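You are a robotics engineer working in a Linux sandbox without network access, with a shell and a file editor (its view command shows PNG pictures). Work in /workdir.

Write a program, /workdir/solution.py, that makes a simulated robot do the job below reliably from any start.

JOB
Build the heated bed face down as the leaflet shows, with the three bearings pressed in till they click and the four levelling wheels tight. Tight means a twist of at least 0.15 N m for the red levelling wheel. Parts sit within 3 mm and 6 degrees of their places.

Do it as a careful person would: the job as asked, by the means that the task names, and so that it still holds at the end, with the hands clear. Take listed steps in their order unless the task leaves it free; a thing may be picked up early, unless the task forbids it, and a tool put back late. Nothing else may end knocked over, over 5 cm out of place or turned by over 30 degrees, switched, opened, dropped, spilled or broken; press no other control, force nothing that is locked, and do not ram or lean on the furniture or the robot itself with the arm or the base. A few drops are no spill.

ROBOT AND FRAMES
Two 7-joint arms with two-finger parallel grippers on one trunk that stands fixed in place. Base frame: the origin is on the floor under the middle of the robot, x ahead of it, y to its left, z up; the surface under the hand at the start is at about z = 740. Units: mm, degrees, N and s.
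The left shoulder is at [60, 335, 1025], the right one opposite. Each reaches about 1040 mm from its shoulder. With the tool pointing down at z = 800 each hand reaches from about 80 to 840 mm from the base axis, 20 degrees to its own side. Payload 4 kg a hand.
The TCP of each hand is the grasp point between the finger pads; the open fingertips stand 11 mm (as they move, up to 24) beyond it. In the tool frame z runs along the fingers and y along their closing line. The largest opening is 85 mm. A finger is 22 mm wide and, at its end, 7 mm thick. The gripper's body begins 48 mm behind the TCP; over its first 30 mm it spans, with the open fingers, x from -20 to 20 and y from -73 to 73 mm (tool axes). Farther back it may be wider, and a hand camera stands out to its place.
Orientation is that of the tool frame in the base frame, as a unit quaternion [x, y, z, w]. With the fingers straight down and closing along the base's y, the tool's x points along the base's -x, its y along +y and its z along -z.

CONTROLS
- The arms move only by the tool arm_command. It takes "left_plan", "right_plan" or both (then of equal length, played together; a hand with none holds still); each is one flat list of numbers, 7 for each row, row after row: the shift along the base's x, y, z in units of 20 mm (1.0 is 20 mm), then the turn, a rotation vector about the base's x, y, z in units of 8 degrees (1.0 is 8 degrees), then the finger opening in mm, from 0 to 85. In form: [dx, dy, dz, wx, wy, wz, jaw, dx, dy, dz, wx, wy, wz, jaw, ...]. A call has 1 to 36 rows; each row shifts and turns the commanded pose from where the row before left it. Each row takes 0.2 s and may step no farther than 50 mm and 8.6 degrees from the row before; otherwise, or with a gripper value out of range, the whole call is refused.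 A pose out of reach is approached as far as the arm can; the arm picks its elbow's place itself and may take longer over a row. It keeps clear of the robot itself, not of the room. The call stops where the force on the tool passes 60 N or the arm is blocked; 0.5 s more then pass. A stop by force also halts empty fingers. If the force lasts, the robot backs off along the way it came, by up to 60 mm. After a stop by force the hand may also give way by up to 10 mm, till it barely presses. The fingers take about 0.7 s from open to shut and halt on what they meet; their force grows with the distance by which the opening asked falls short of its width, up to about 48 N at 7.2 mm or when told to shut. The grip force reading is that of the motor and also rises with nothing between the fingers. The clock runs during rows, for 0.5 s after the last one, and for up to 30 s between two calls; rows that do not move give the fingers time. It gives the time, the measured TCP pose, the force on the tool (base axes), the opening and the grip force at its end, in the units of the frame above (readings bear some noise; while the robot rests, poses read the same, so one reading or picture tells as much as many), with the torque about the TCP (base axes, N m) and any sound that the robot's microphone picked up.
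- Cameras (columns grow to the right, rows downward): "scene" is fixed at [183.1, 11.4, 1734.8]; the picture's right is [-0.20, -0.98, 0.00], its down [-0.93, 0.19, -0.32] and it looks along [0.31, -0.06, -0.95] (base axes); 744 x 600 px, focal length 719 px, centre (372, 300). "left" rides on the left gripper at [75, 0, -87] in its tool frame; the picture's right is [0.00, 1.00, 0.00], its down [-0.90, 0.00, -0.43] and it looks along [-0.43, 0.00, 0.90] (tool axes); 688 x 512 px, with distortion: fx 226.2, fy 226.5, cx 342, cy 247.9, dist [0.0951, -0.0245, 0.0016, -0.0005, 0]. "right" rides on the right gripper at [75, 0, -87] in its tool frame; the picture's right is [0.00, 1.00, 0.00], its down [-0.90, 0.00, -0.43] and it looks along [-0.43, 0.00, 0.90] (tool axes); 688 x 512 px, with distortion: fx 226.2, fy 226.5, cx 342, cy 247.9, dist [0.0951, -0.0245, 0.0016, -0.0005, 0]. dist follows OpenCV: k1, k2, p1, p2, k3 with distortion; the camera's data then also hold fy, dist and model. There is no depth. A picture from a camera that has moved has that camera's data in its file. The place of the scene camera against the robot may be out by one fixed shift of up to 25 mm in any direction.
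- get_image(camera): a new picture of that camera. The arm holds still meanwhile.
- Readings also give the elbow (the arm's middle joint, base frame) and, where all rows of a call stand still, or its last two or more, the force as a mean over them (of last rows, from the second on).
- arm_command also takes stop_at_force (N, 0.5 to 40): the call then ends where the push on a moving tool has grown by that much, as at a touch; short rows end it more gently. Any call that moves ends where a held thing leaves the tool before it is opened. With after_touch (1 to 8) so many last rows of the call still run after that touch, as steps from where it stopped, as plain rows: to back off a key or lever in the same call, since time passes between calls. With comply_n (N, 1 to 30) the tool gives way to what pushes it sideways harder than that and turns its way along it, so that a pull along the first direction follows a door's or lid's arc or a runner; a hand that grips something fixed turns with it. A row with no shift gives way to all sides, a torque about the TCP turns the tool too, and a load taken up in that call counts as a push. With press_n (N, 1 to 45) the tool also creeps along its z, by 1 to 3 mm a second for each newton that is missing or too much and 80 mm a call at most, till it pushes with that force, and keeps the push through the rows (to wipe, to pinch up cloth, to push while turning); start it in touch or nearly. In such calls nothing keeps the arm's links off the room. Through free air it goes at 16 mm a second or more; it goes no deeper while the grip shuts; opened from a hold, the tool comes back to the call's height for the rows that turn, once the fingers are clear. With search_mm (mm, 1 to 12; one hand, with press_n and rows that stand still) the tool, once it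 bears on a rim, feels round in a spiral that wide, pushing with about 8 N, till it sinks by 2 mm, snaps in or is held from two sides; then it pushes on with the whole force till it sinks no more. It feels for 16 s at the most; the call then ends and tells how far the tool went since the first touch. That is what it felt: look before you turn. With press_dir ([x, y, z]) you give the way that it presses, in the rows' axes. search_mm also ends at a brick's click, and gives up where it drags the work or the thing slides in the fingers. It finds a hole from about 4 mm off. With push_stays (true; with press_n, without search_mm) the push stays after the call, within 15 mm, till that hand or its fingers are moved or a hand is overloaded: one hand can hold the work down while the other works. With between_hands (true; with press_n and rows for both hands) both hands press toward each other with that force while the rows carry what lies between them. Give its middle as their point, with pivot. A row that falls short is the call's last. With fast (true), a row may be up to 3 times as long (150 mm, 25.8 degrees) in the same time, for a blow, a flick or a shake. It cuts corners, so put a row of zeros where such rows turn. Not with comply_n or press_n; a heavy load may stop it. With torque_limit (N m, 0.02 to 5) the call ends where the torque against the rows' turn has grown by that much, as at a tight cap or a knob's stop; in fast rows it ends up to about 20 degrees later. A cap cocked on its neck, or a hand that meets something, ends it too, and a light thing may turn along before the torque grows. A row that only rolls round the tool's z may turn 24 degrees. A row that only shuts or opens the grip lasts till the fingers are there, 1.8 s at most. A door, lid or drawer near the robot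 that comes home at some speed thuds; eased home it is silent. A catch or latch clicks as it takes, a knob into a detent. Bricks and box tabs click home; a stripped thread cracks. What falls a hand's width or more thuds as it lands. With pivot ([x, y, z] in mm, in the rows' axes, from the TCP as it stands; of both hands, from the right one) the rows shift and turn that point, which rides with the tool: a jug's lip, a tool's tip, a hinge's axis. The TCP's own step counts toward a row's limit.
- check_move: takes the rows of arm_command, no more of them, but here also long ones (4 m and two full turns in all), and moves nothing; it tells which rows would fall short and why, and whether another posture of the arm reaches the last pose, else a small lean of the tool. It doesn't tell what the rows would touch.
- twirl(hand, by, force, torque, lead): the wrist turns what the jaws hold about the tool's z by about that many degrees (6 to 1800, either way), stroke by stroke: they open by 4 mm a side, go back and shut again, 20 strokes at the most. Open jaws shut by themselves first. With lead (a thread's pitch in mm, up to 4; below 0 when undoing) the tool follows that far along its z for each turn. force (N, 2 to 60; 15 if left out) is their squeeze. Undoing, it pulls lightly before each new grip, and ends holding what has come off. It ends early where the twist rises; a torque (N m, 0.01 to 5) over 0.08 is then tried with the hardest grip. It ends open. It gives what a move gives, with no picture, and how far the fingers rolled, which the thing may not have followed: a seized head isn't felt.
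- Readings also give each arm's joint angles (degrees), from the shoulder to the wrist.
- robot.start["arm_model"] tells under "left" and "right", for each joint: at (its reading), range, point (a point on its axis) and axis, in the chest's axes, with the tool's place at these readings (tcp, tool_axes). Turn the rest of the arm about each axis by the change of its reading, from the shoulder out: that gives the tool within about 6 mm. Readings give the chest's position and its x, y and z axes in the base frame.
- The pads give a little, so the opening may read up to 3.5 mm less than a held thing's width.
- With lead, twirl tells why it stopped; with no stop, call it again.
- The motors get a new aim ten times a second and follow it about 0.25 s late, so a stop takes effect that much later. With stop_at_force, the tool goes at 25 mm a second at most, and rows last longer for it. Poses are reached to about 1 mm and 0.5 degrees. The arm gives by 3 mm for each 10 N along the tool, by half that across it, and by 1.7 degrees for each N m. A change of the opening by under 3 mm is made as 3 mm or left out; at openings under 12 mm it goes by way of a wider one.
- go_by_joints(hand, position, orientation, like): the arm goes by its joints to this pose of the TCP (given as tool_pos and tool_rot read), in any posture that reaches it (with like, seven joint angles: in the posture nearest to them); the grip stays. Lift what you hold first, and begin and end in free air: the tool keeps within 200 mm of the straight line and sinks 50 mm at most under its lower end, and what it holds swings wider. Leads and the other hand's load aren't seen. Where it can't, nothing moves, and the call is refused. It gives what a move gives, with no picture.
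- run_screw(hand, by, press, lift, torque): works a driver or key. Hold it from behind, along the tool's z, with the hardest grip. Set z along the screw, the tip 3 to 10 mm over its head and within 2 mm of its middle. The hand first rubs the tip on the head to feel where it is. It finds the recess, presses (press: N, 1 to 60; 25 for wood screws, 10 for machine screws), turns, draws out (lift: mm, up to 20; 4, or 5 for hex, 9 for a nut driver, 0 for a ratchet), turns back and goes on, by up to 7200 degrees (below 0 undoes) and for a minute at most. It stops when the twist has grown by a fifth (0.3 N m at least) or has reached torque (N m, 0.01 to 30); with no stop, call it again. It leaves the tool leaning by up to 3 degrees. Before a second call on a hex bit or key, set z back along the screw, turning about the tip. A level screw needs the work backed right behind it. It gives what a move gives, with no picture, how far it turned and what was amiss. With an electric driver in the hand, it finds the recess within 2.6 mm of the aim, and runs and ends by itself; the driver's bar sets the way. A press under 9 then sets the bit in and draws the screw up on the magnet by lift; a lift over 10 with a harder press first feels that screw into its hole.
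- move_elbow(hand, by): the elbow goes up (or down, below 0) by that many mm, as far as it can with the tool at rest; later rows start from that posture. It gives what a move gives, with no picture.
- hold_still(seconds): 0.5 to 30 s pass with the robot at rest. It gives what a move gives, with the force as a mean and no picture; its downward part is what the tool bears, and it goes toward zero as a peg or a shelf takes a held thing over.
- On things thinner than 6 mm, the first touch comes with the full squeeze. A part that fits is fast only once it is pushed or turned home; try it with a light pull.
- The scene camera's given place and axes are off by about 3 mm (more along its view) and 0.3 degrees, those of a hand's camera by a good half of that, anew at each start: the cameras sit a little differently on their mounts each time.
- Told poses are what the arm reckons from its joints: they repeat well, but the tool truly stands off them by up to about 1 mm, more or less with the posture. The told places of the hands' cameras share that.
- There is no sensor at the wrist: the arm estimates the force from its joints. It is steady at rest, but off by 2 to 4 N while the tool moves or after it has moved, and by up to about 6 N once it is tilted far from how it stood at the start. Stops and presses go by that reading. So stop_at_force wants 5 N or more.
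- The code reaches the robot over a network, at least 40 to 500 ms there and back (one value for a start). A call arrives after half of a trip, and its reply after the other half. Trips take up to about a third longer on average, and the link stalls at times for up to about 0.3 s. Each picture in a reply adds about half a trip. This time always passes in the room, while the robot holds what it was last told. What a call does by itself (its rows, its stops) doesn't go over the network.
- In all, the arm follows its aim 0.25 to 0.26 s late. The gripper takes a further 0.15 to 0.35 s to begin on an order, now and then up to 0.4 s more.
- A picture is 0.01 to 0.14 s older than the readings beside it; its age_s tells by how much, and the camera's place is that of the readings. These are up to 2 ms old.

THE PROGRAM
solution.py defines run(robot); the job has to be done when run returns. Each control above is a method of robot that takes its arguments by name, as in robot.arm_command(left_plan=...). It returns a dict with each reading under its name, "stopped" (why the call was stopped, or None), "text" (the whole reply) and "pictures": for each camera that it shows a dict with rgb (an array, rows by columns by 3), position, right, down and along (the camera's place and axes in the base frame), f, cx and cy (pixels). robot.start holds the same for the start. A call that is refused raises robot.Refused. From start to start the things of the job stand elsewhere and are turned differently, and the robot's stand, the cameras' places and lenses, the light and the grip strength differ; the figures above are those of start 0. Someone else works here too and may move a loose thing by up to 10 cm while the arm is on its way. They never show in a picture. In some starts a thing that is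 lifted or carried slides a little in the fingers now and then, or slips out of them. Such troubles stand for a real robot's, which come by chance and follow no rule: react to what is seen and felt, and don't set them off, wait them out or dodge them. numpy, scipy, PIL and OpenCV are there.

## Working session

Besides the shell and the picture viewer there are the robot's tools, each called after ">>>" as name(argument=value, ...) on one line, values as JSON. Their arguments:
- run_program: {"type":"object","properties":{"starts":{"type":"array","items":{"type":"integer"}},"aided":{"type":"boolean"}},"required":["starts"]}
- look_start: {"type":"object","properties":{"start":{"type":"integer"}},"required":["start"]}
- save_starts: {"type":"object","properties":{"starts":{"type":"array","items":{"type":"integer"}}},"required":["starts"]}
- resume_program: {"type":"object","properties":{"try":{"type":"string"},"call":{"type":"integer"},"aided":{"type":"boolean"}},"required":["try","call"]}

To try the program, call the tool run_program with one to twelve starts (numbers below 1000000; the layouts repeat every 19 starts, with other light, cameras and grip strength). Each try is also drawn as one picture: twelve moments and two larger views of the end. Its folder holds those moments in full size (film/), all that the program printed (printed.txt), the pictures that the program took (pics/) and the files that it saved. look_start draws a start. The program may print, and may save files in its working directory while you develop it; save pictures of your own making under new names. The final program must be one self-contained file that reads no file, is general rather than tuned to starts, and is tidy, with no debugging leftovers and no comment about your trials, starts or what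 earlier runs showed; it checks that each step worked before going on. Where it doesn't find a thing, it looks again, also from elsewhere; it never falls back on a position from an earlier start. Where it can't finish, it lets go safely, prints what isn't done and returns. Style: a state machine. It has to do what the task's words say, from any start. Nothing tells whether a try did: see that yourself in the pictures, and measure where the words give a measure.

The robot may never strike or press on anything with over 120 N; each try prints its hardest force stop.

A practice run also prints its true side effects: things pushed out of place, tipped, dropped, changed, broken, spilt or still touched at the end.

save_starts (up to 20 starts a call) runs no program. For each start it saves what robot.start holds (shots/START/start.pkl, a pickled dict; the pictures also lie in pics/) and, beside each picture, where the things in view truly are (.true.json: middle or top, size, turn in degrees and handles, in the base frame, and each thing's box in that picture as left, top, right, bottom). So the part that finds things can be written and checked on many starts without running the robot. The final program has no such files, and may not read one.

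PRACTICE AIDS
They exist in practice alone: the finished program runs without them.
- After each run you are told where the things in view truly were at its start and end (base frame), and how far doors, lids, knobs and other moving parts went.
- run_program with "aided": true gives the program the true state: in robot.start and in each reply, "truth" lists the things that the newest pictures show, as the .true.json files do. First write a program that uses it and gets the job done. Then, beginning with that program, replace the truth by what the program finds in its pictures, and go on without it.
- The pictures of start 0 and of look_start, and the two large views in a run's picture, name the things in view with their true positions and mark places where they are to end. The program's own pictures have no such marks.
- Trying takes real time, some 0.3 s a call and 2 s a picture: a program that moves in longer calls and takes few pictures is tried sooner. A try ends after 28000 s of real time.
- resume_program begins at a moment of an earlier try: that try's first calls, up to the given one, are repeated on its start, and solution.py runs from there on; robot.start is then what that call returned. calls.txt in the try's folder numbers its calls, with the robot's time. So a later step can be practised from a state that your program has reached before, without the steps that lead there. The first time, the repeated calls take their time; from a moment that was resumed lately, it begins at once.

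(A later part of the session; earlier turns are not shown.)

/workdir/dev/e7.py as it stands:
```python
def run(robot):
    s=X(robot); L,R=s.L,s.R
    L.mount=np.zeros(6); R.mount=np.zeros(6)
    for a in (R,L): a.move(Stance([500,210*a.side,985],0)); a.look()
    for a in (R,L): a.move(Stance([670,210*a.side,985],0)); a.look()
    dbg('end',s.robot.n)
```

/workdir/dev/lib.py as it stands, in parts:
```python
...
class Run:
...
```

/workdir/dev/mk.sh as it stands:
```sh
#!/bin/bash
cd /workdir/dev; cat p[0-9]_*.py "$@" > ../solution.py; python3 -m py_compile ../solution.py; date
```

View /workdir/tmp/a.png

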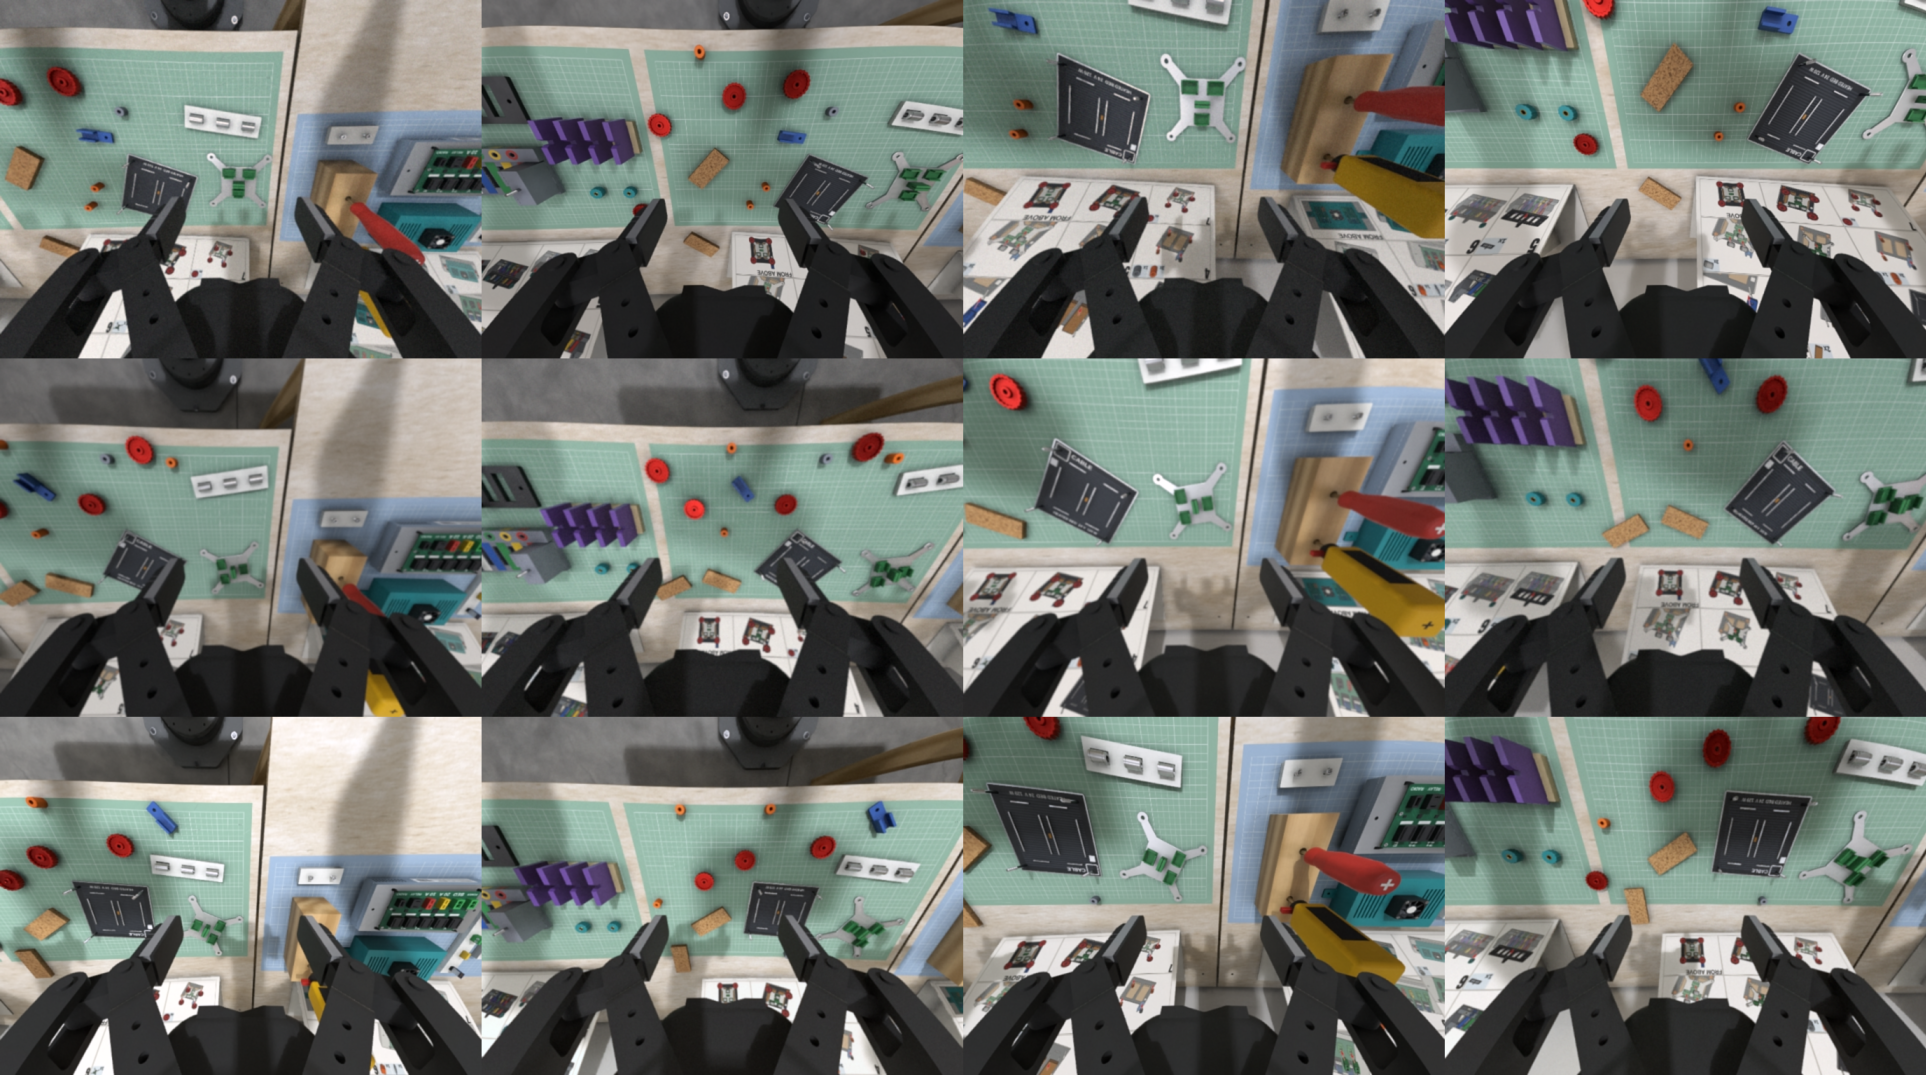

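```bash
cd /workdir/dev; python3 lay.py; cd ..; python3 - <<'E'
import sys; sys.path.insert(0,'dev')
from lib import *
r=Run('runs/014_start19')
seen=set()
for i in (0,2,4,6,8):
    for t in r.L[i][2]['truth']:
        k=(t['name'],tuple(t['centre']))
        if k not in seen: seen.add(k); print(i,t['name'],t['centre'],t.get('size'),t.get('yaw'))
E
```

```text
0 [([632.0, 15.0], -112.0)] far [('pad', 748)]
1 [([677.0, -22.0], 54.0)] far []
2 [([640.0, -73.0], -95.0)] far [('pad', 734), ('spacer', 776)]
3 [([656.0, 79.0], 161.0)] far [('spacer', 731)]
4 [([585.0, -94.0], -156.0)] far []
5 [([708.0, -30.0], -1.0)] far [('pad', 779), ('plate', 716), ('spacer', 835)]
6 [([567.0, 32.0], -93.0)] far [('spacer', 776), ('spacer', 776)]
7 [([595.0, 43.0], -96.0)] far [('bracket', 740), ('pad', 716), ('pad', 736), ('pad', 736)]
8 [([607.0, 149.0], 94.0), ([607.0, 150.0], 95.0)] far [('spacer', 711), ('spacer', 711)]
9 [([650.0, 68.0], -92.0)] far [('pad', 733), ('pad', 786), ('spacer', 793)]
10 [([640.0, 72.0], 90.0)] far [('pad', 769), ('wheel', 715)]
11 [([592.0, 19.0], -86.0)] far [('wheel', 783)]
12 [([625.0, 204.0], -119.0), ([626.0, 203.0], -119.0)] far [('pad', 716), ('pad', 716)]
13 [([652.0, 42.0], -86.0)] far [('wheel', 788)]
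14 [([627.0, -5.0], -82.0)] far [('pad', 774), ('pad', 771)]
15 [([666.0, 110.0], 88.0)] far [('pad', 708), ('pad', 707)]
16 [([621.0, -6.0], -88.0)] far [('spacer', 777)]
17 [([578.0, 25.0], -93.0)] far [('wheel', 745)]
18 [([678.0, 45.0], -85.0)] far [('pad', 742)]
0 heated bed plate [632.0, 15.0, 759.0] [150.0, 150.0, 38.0] -112.0
0 cork pad [570.0, -242.0, 745.0] [42.0, 96.0, 10.0] 49.0
0 cork pad [805.0, -268.0, 745.0] [42.0, 96.0, 10.0] 143.0
0 cable bracket [499.0, -70.0, 748.0] [20.0, 52.0, 17.0] 171.0
0 short spacer [453.0, -9.0, 747.0] [16.0, 16.0, 14.0] -177.0
0 long spacer [664.0, -142.0, 749.0] [16.0, 16.0, 18.0] -121.0
0 long spacer [364.0, -247.0, 749.0] [16.0, 16.0, 18.0] 2.0
0 long spacer [612.0, -109.0, 749.0] [16.0, 16.0, 18.0] 61.0
0 bed carriage [606.0, 207.0, 751.0] [144.0, 144.0, 22.0] 88.0
0 red levelling wheel [409.0, -84.0, 747.0] [42.0, 42.0, 15.0] 78.0
0 red levelling wheel [475.0, -330.0, 747.0] [42.0, 42.0, 15.0] 110.0
0 red levelling wheel [683.0, -407.0, 747.0] [42.0, 42.0, 15.0] -4.0
0 red levelling wheel [425.0, -190.0, 747.0] [42.0, 42.0, 15.0] 56.0
0 linear bearing [477.0, 226.0, 752.0] [24.0, 15.0, 15.0] -98.0
0 linear bearing [470.0, 177.0, 752.0] [24.0, 15.0, 15.0] -98.0
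0 linear bearing [463.0, 127.0, 752.0] [24.0, 15.0, 15.0] -98.0
```

View /workdir/tmp/a.png

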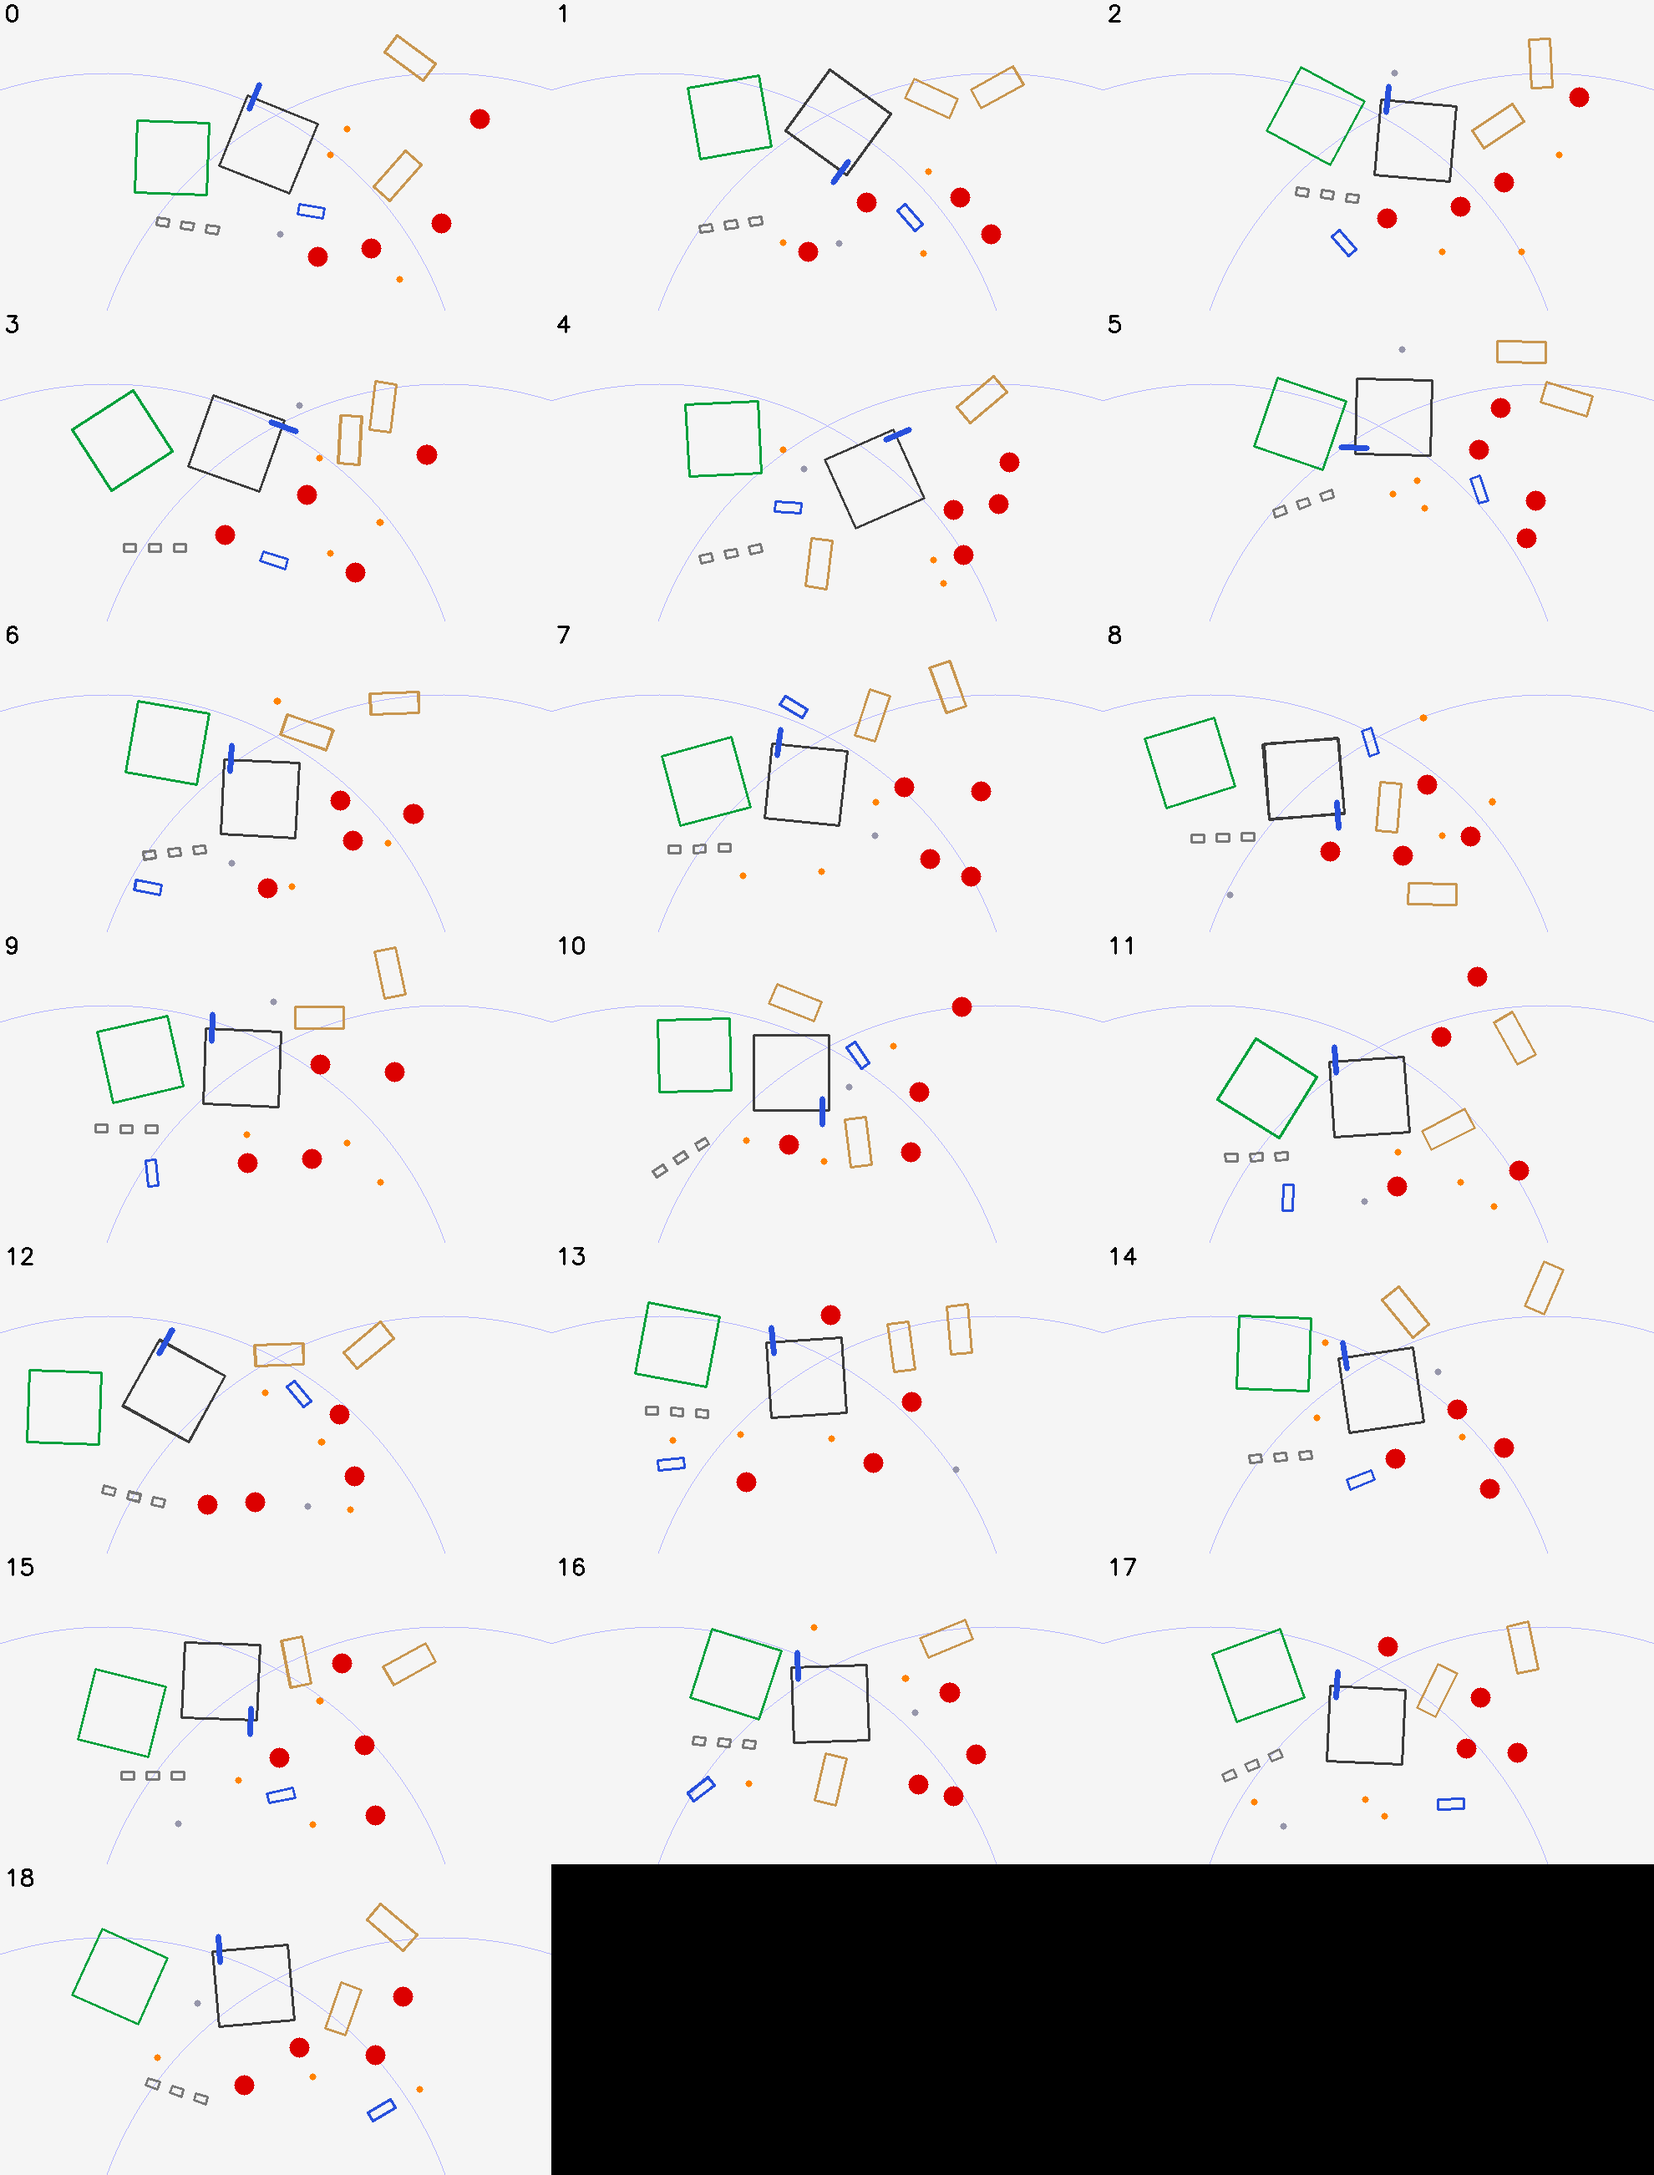

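```bash
cd /workdir; bash dev/mk.sh x_log.py x_exp.py e7.py; cat dev/ba_plate.py | head -60; cat dev/e5.py dev/e6.py; tail -30 runs/013_start17/dbg.txt | cut -c1-330
```

```text
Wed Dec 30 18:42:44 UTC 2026
from lib import *
print(CAMERA_AXES)
names='rim zr xo xi yl hw yo xa xb'.split(); g0=np.array([73.5,6,54.2,6.7,35,1.3,51,16,45.])
def model(g):
    rim,zr,xo,xi,yl,hw,yo,xa,xb=g
    E=[darker(frame_edges(-rim,rim,-rim,rim,4,inset=rim-60))]
    def bar(x0,x1,y0,y1,n):
        out=[]
        cs=[(x0,y0),(x1,y0),(x1,y1),(x0,y1)]
        for k in range(4):
            a=np.r_[cs[k],zr]; b=np.r_[cs[(k+1)%4],zr]; m=n if (k%2==1)==(n==20) else 1
            t=np.linspace(0.08,0.92,m) if m>1 else np.array([.5])
            out.append(np.c_[a+np.outer(t,b-a),np.tile(unit(b-a),(m,1))])
        return np.vstack(out)
    for x in (-xo,-xi,xi,xo): E.append(bar(x-hw,x+hw,-yl,yl,20))
    for y in (-yo,yo):
        E+= [bar(xa,xb,y-hw,y+hw,10),bar(-xb,-xa,y-hw,y+hw,10)]
    E[0]=np.vstack([np.c_[rim*heading(a)+np.outer(np.linspace(-60,60,40),heading(a+90))+4*UP,np.tile(-heading(a+90),(40,1))] for a in (0,90,180,270)])
    return np.vstack(E)
for s in (17,6):
  L=readlog(f'/workdir/runs/005_start{s}/log.pkl'); t=[t for t in L[0][2]['truth'] if 'plate' in t['name']][0]
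  for h in ('left','right'):
    V=[View(d['pictures'][h],85,np.zeros(6),(1,1,1)) for n,kw,d in L if n=='get_image' and kw['camera']==h]
    VA=V; V=V[:10]
    x=np.r_[t['centre'][:2],740,t['yaw'],np.zeros(6),g0]
    def world(x):
        P=Pose(x[:3],spin(x[3])); E=model(x[10:]); return np.c_[P(E[:,:3]),E[:,3:]@P.R.T]
    for reach in (5,3,2,1.5):
        for v in V: v.set_mount(x[4:10])
        F=[find_edges(v,'light',world(x),reach) for v in V]
        def res(x):
            E=world(x); r=[]
            for v,(f,px,n,_) in zip(V,F):
                v.set_mount(x[4:10]); r.append(((v.project(E[f,:3])-px)*n).sum(1))
            return np.r_[np.concatenate(r),x[4:7]/1.7*3,x[7:10]/0.17*3*0.3,(x[10:]-g0)*0.5]
        o=least_squares(res,x,loss='soft_l1',f_scale=0.3); x=o.x
    print(s,h,'pose',x[:4],'mount',x[4:10],'med',np.median(abs(o.fun)).round(3),'\n   ',dict(zip(names,x[10:].round(2).tolist())))
    out=[]
    for v in VA:
        v.set_mount(x[4:10]); y=x.copy()
        for reach in (3,2):
            f,px,n,_=find_edges(v,'light',world(y),reach)
            o=least_squares(lambda q:((v.project(world(np.r_[q,y[4:]])[f,:3])-px)*n).sum(1),y[:4],loss='soft_l1',f_scale=0.3); y[:4]=o.x
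        out.append(np.r_[y[:4]-x[:4],np.median(abs(o.fun))])
    print(np.array(out)[:14].T)
v=V[3]; im=v.rgb.copy(); im[v.hidden]=im[v.hidden]*0.7+[70,0,0]; im=cv2.resize(im,None,fx=2,fy=2)
for p in v.project(world(x)[:,:3]): cv2.circle(im,(int(p[0]*2+1),int(p[1]*2+1)),1,(255,0,0),-1)
save('/workdir/tmp/a.png',im)
def run(robot):
    s=X(robot,Pose([582.3,22.4,740],spin(-92.5))); a=s.R; a.jaw=34
    a.aim=Stance(a.aim.p,a.aim.yaw); p0=a.aim.p.copy(); az=bearing_of(p0-a.shoulder); total=0
    def rep(tag):
        a.look(); w=[t for t in s.truth('wheel') if t['centre'][2]>760]; p=s.truth('plate')
        dbg(tag,'total %.0f'%total,'yaw %.0f'%a.measured.yaw,a.measured.p-p0,a.measured.lean,'T',a.reply['right_ft_torque'],'wheel',[(t['centre'],t['yaw']) for t in w],'plate',[(t['centre'],t['yaw']) for t in p],'call',s.robot.n)
    def regrip():
        a.grip(54); a.move(a.aim.shifted(UP*40)); a.aim=a.measured; a.roll(az-5-a.aim.yaw,step=23.9)
        a.move(Stance(p0-UP*total/360*0.8,az-12),step=10); a.grip(34); rep('regrip')
    rep('start')
    for k in range(7):
        room=a.measured.yaw-(az-325)
        d=a.roll(-room,step=16,press_n=20,torque_limit=0.2); total-=d; st=a.reply['stopped']; rep('stroke')
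        if st: break
        regrip()
        if total>1500: break
    regrip()
    for k in range(6):
        d=a.roll(-6,step=2,press_n=20); total-=d; rep('more')
    a.grip(54); a.move(a.aim.shifted(UP*50)); rep('end')
def run(robot):
    s=X(robot,Pose([584,21,740],spin(-95))); a=s.R; a.jaw=56
    p0=np.array([516.6,-36.2,791.]); az=bearing_of(p0-a.shoulder); total=0
    def rep(tag,look=True):
        if look: a.look()
        w=[t for t in s.truth('wheel') if t['centre'][2]>760]; p=s.truth('plate')
        dbg(tag,'yaw %.1f'%a.measured.yaw,a.measured.p-p0,'w',a.width,'F',a.force,'T',a.reply['right_ft_torque'],'wheel',[(t['centre'],t['yaw']) for t in w] if look else '','plate',[(t['centre'],t['yaw']) for t in p] if look else '','call',s.robot.n)
    def regrip(y):
        a.grip(56); a.move(a.aim.shifted(UP*40)); a.aim=a.measured; a.roll(y+7-a.aim.yaw,step=23.9)
        a.move(Stance(p0,y),step=10); a.grip(20); rep('regrip')
    regrip(-80)
    for F,lim in ((None,0.04),(6,0.1),(12,0.15),(12,0.25),(20,0.25),(20,0.35),(30,0.5)):
        o={} if F is None else {'press_n':F}
        if F: a.move(a.aim,rest=3,**o); rep('pressed',False)
        a.roll(-24,step=3,torque_limit=lim,**o); rep(f'F={F} lim={lim} {bool(a.reply["stopped"])}')
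        regrip(-80)
    a.grip(54); a.move(a.aim.shifted(UP*50)); rep('end')
pressed yaw -80.0 [-0.28  0.63 -0.37] w 41.6 F [0.5 0.2 7.3] T [-0.36, 0.32, 0.31] wheel  plate  call 15
  #16 t=411.9 arm_command {'torque_limit': 0.1, 'press_n': 6} r [515.2, -36.0, 790.1] F [0.7, -0.7, 2.9] T [-0.16, 0.21, 0.31] w 41.6 | stopped in row 2 (right hand): the torque grew by the amount asked; the commanded pose is now the measured one
F=6 lim=0.1 True yaw -80.3 [-0.48  0.32 -0.45] w 41.6 F [ 0.7 -0.7  2.9] T [-0.16, 0.21, 0.31] wheel [([516.0, -36.0, 772.0], -177.0)] plate [([599.0, -8.0, 759.0], -117.0)] call 17
regrip yaw -80.1 [ 0.1  -0.36  0.23] w 41.6 F [-0.5  0.2  1.2] T [-0.13, 0.01, 0.17] wheel [([516.0, -36.0, 772.0], -177.0)] plate [([600.0, -8.0, 759.0], -117.0)] call 23
  #24 t=419.3 arm_command {'press_n': 12} r [515.8, -36.6, 790.7] F [-3.3, -2.1, 12.9] T [-0.26, 0.04, 0.27] w 41.6 | 
pressed yaw -80.0 [ 0.1  -0.26  0.13] w 41.6 F [-3.3 -2.1 12.9] T [-0.26, 0.04, 0.27] wheel  plate  call 24
  #25 t=420.2 arm_command {'torque_limit': 0.15, 'press_n': 12} r [515.6, -36.8, 790.7] F [-1.2, 0.1, 1.9] T [-0.21, -0.12, 0.3] w 41.6 | stopped in row 2 (right hand): the torque grew by the amount asked; the commanded pose is now the measured one
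F=12 lim=0.15 True yaw -80.7 [-0.14 -0.46  0.14] w 41.6 F [-1.2  0.1  1.9] T [-0.21, -0.12, 0.3] wheel [([516.0, -36.0, 772.0], -178.0)] plate [([599.0, -7.0, 759.0], -115.0)] call 26
regrip yaw -79.8 [ 0.26  0.25 -0.27] w 41.6 F [-1.7  1.4  1.1] T [-0.2, -0.17, 0.21] wheel [([517.0, -36.0, 772.0], -178.0)] plate [([599.0, -6.0, 759.0], -115.0)] call 32
  #33 t=427.8 arm_command {'press_n': 12} r [516.1, -36.0, 790.3] F [-3.5, -1.0, 11.3] T [-0.36, -0.09, 0.26] w 41.6 | 
pressed yaw -79.7 [ 0.36  0.35 -0.27] w 41.6 F [-3.5 -1.  11.3] T [-0.36, -0.09, 0.26] wheel  plate  call 33
  #34 t=430.1 arm_command {'torque_limit': 0.25, 'press_n': 12} r [517.2, -35.9, 790.2] F [-0.3, -1.9, 10.4] T [-0.11, -0.06, 0.43] w 41.6 | 
F=12 lim=0.25 False yaw -103.4 [ 1.47  0.47 -0.39] w 41.6 F [-0.3 -1.9 10.4] T [-0.11, -0.06, 0.43] wheel [([518.0, -35.0, 772.0], 158.0)] plate [([605.0, -23.0, 759.0], -127.0)] call 35
regrip yaw -80.0 [0.81 0.26 0.13] w 42.0 F [0.4 0.9 1.7] T [-0.03, -0.15, 0.08] wheel [([517.0, -35.0, 772.0], 158.0)] plate [([604.0, -23.0, 759.0], -127.0)] call 41
  #42 t=438.2 arm_command {'press_n': 20} r [516.5, -36.0, 790.5] F [-4.1, -3.1, 19.7] T [-0.06, -0.01, 0.15] w 42.0 | 
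pressed yaw -79.9 [ 0.81  0.36 -0.07] w 42.0 F [-4.1 -3.1 19.7] T [-0.06, -0.01, 0.15] wheel  plate  call 42
  #43 t=439.2 arm_command {'torque_limit': 0.25, 'press_n': 20} r [515.7, -36.2, 789.6] F [-0.6, 1.6, 0.6] T [-0.4, 0.31, 0.1] w 42.0 | stopped in row 2 (right hand): the torque grew by the amount asked; the commanded pose is now the measured one
F=20 lim=0.25 True yaw -81.0 [ 0.03  0.16 -0.96] w 42.0 F [-0.6  1.6  0.6] T [-0.4, 0.31, 0.1] wheel [([517.0, -36.0, 772.0], 160.0)] plate [([603.0, -21.0, 759.0], -125.0)] call 44
regrip yaw -80.0 [ 0.13  0.46 -0.18] w 42.0 F [-0.5  1.1  1.8] T [-0.27, 0.04, 0.31] wheel [([517.0, -35.0, 772.0], 160.0)] plate [([603.0, -21.0, 759.0], -125.0)] call 50
  #51 t=446.6 arm_command {'press_n': 20} r [515.8, -35.7, 789.9] F [-5.3, -2.9, 18.3] T [-0.34, 0.06, 0.26] w 42.0 | 
pressed yaw -80.0 [ 0.13  0.66 -0.68] w 42.0 F [-5.3 -2.9 18.3] T [-0.34, 0.06, 0.26] wheel  plate  call 51
  #52 t=449.6 arm_command {'torque_limit': 0.35, 'press_n': 20} r [516.4, -32.8, 786.7] F [-4.6, 0.0, 19.9] T [-0.1, -0.32, 0.31] w 40.9 | 
F=20 lim=0.35 False yaw -103.2 [ 0.73  3.54 -3.9 ] w 40.9 F [-4.6  0.  19.9] T [-0.1, -0.32, 0.31] wheel [([517.0, -35.0, 772.0], 149.0)] plate [([603.0, -21.0, 759.0], -125.0)] call 53
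regrip yaw -80.2 [ 0.03 -0.24  0.61] w 41.2 F [0.3 0.6 3.9] T [-0.21, 0.18, 0.32] wheel [([516.0, -35.0, 772.0], 149.0)] plate [([603.0, -21.0, 759.0], -125.0)] call 59
  #60 t=458.0 arm_command {'press_n': 30} r [515.8, -35.6, 786.9] F [-5.9, -3.3, 22.6] T [-0.17, 0.02, 0.42] w 40.9 | 
pressed yaw -79.8 [ 0.13  0.76 -3.69] w 40.9 F [-5.9 -3.3 22.6] T [-0.17, 0.02, 0.42] wheel  plate  call 60
  #61 t=461.4 arm_command {'torque_limit': 0.5, 'press_n': 30} r [516.0, -34.5, 786.4] F [-7.3, -3.7, 30.5] T [-0.14, -0.23, 0.58] w 40.9 | 
F=30 lim=0.5 False yaw -103.6 [ 0.32  1.83 -4.21] w 40.9 F [-7.3 -3.7 30.5] T [-0.14, -0.23, 0.58] wheel [([517.0, -34.0, 772.0], 123.0)] plate [([603.0, -20.0, 759.0], -126.0)] call 62
regrip yaw -80.2 [-0.05 -0.16 -0.32] w 41.6 F [0.5 1.2 0.3] T [-0.07, -0.04, 0.29] wheel [([516.0, -35.0, 772.0], 123.0)] plate [([603.0, -21.0, 759.0], -126.0)] call 68
end yaw -80.2 [-0.14 -0.25 50.15] w 54.3 F [-0.4  0.8 -1.1] T [-0.26, 0.03, 0.1] wheel [([516.0, -35.0, 772.0], 124.0)] plate [([603.0, -21.0, 759.0], -126.0)] call 71
```

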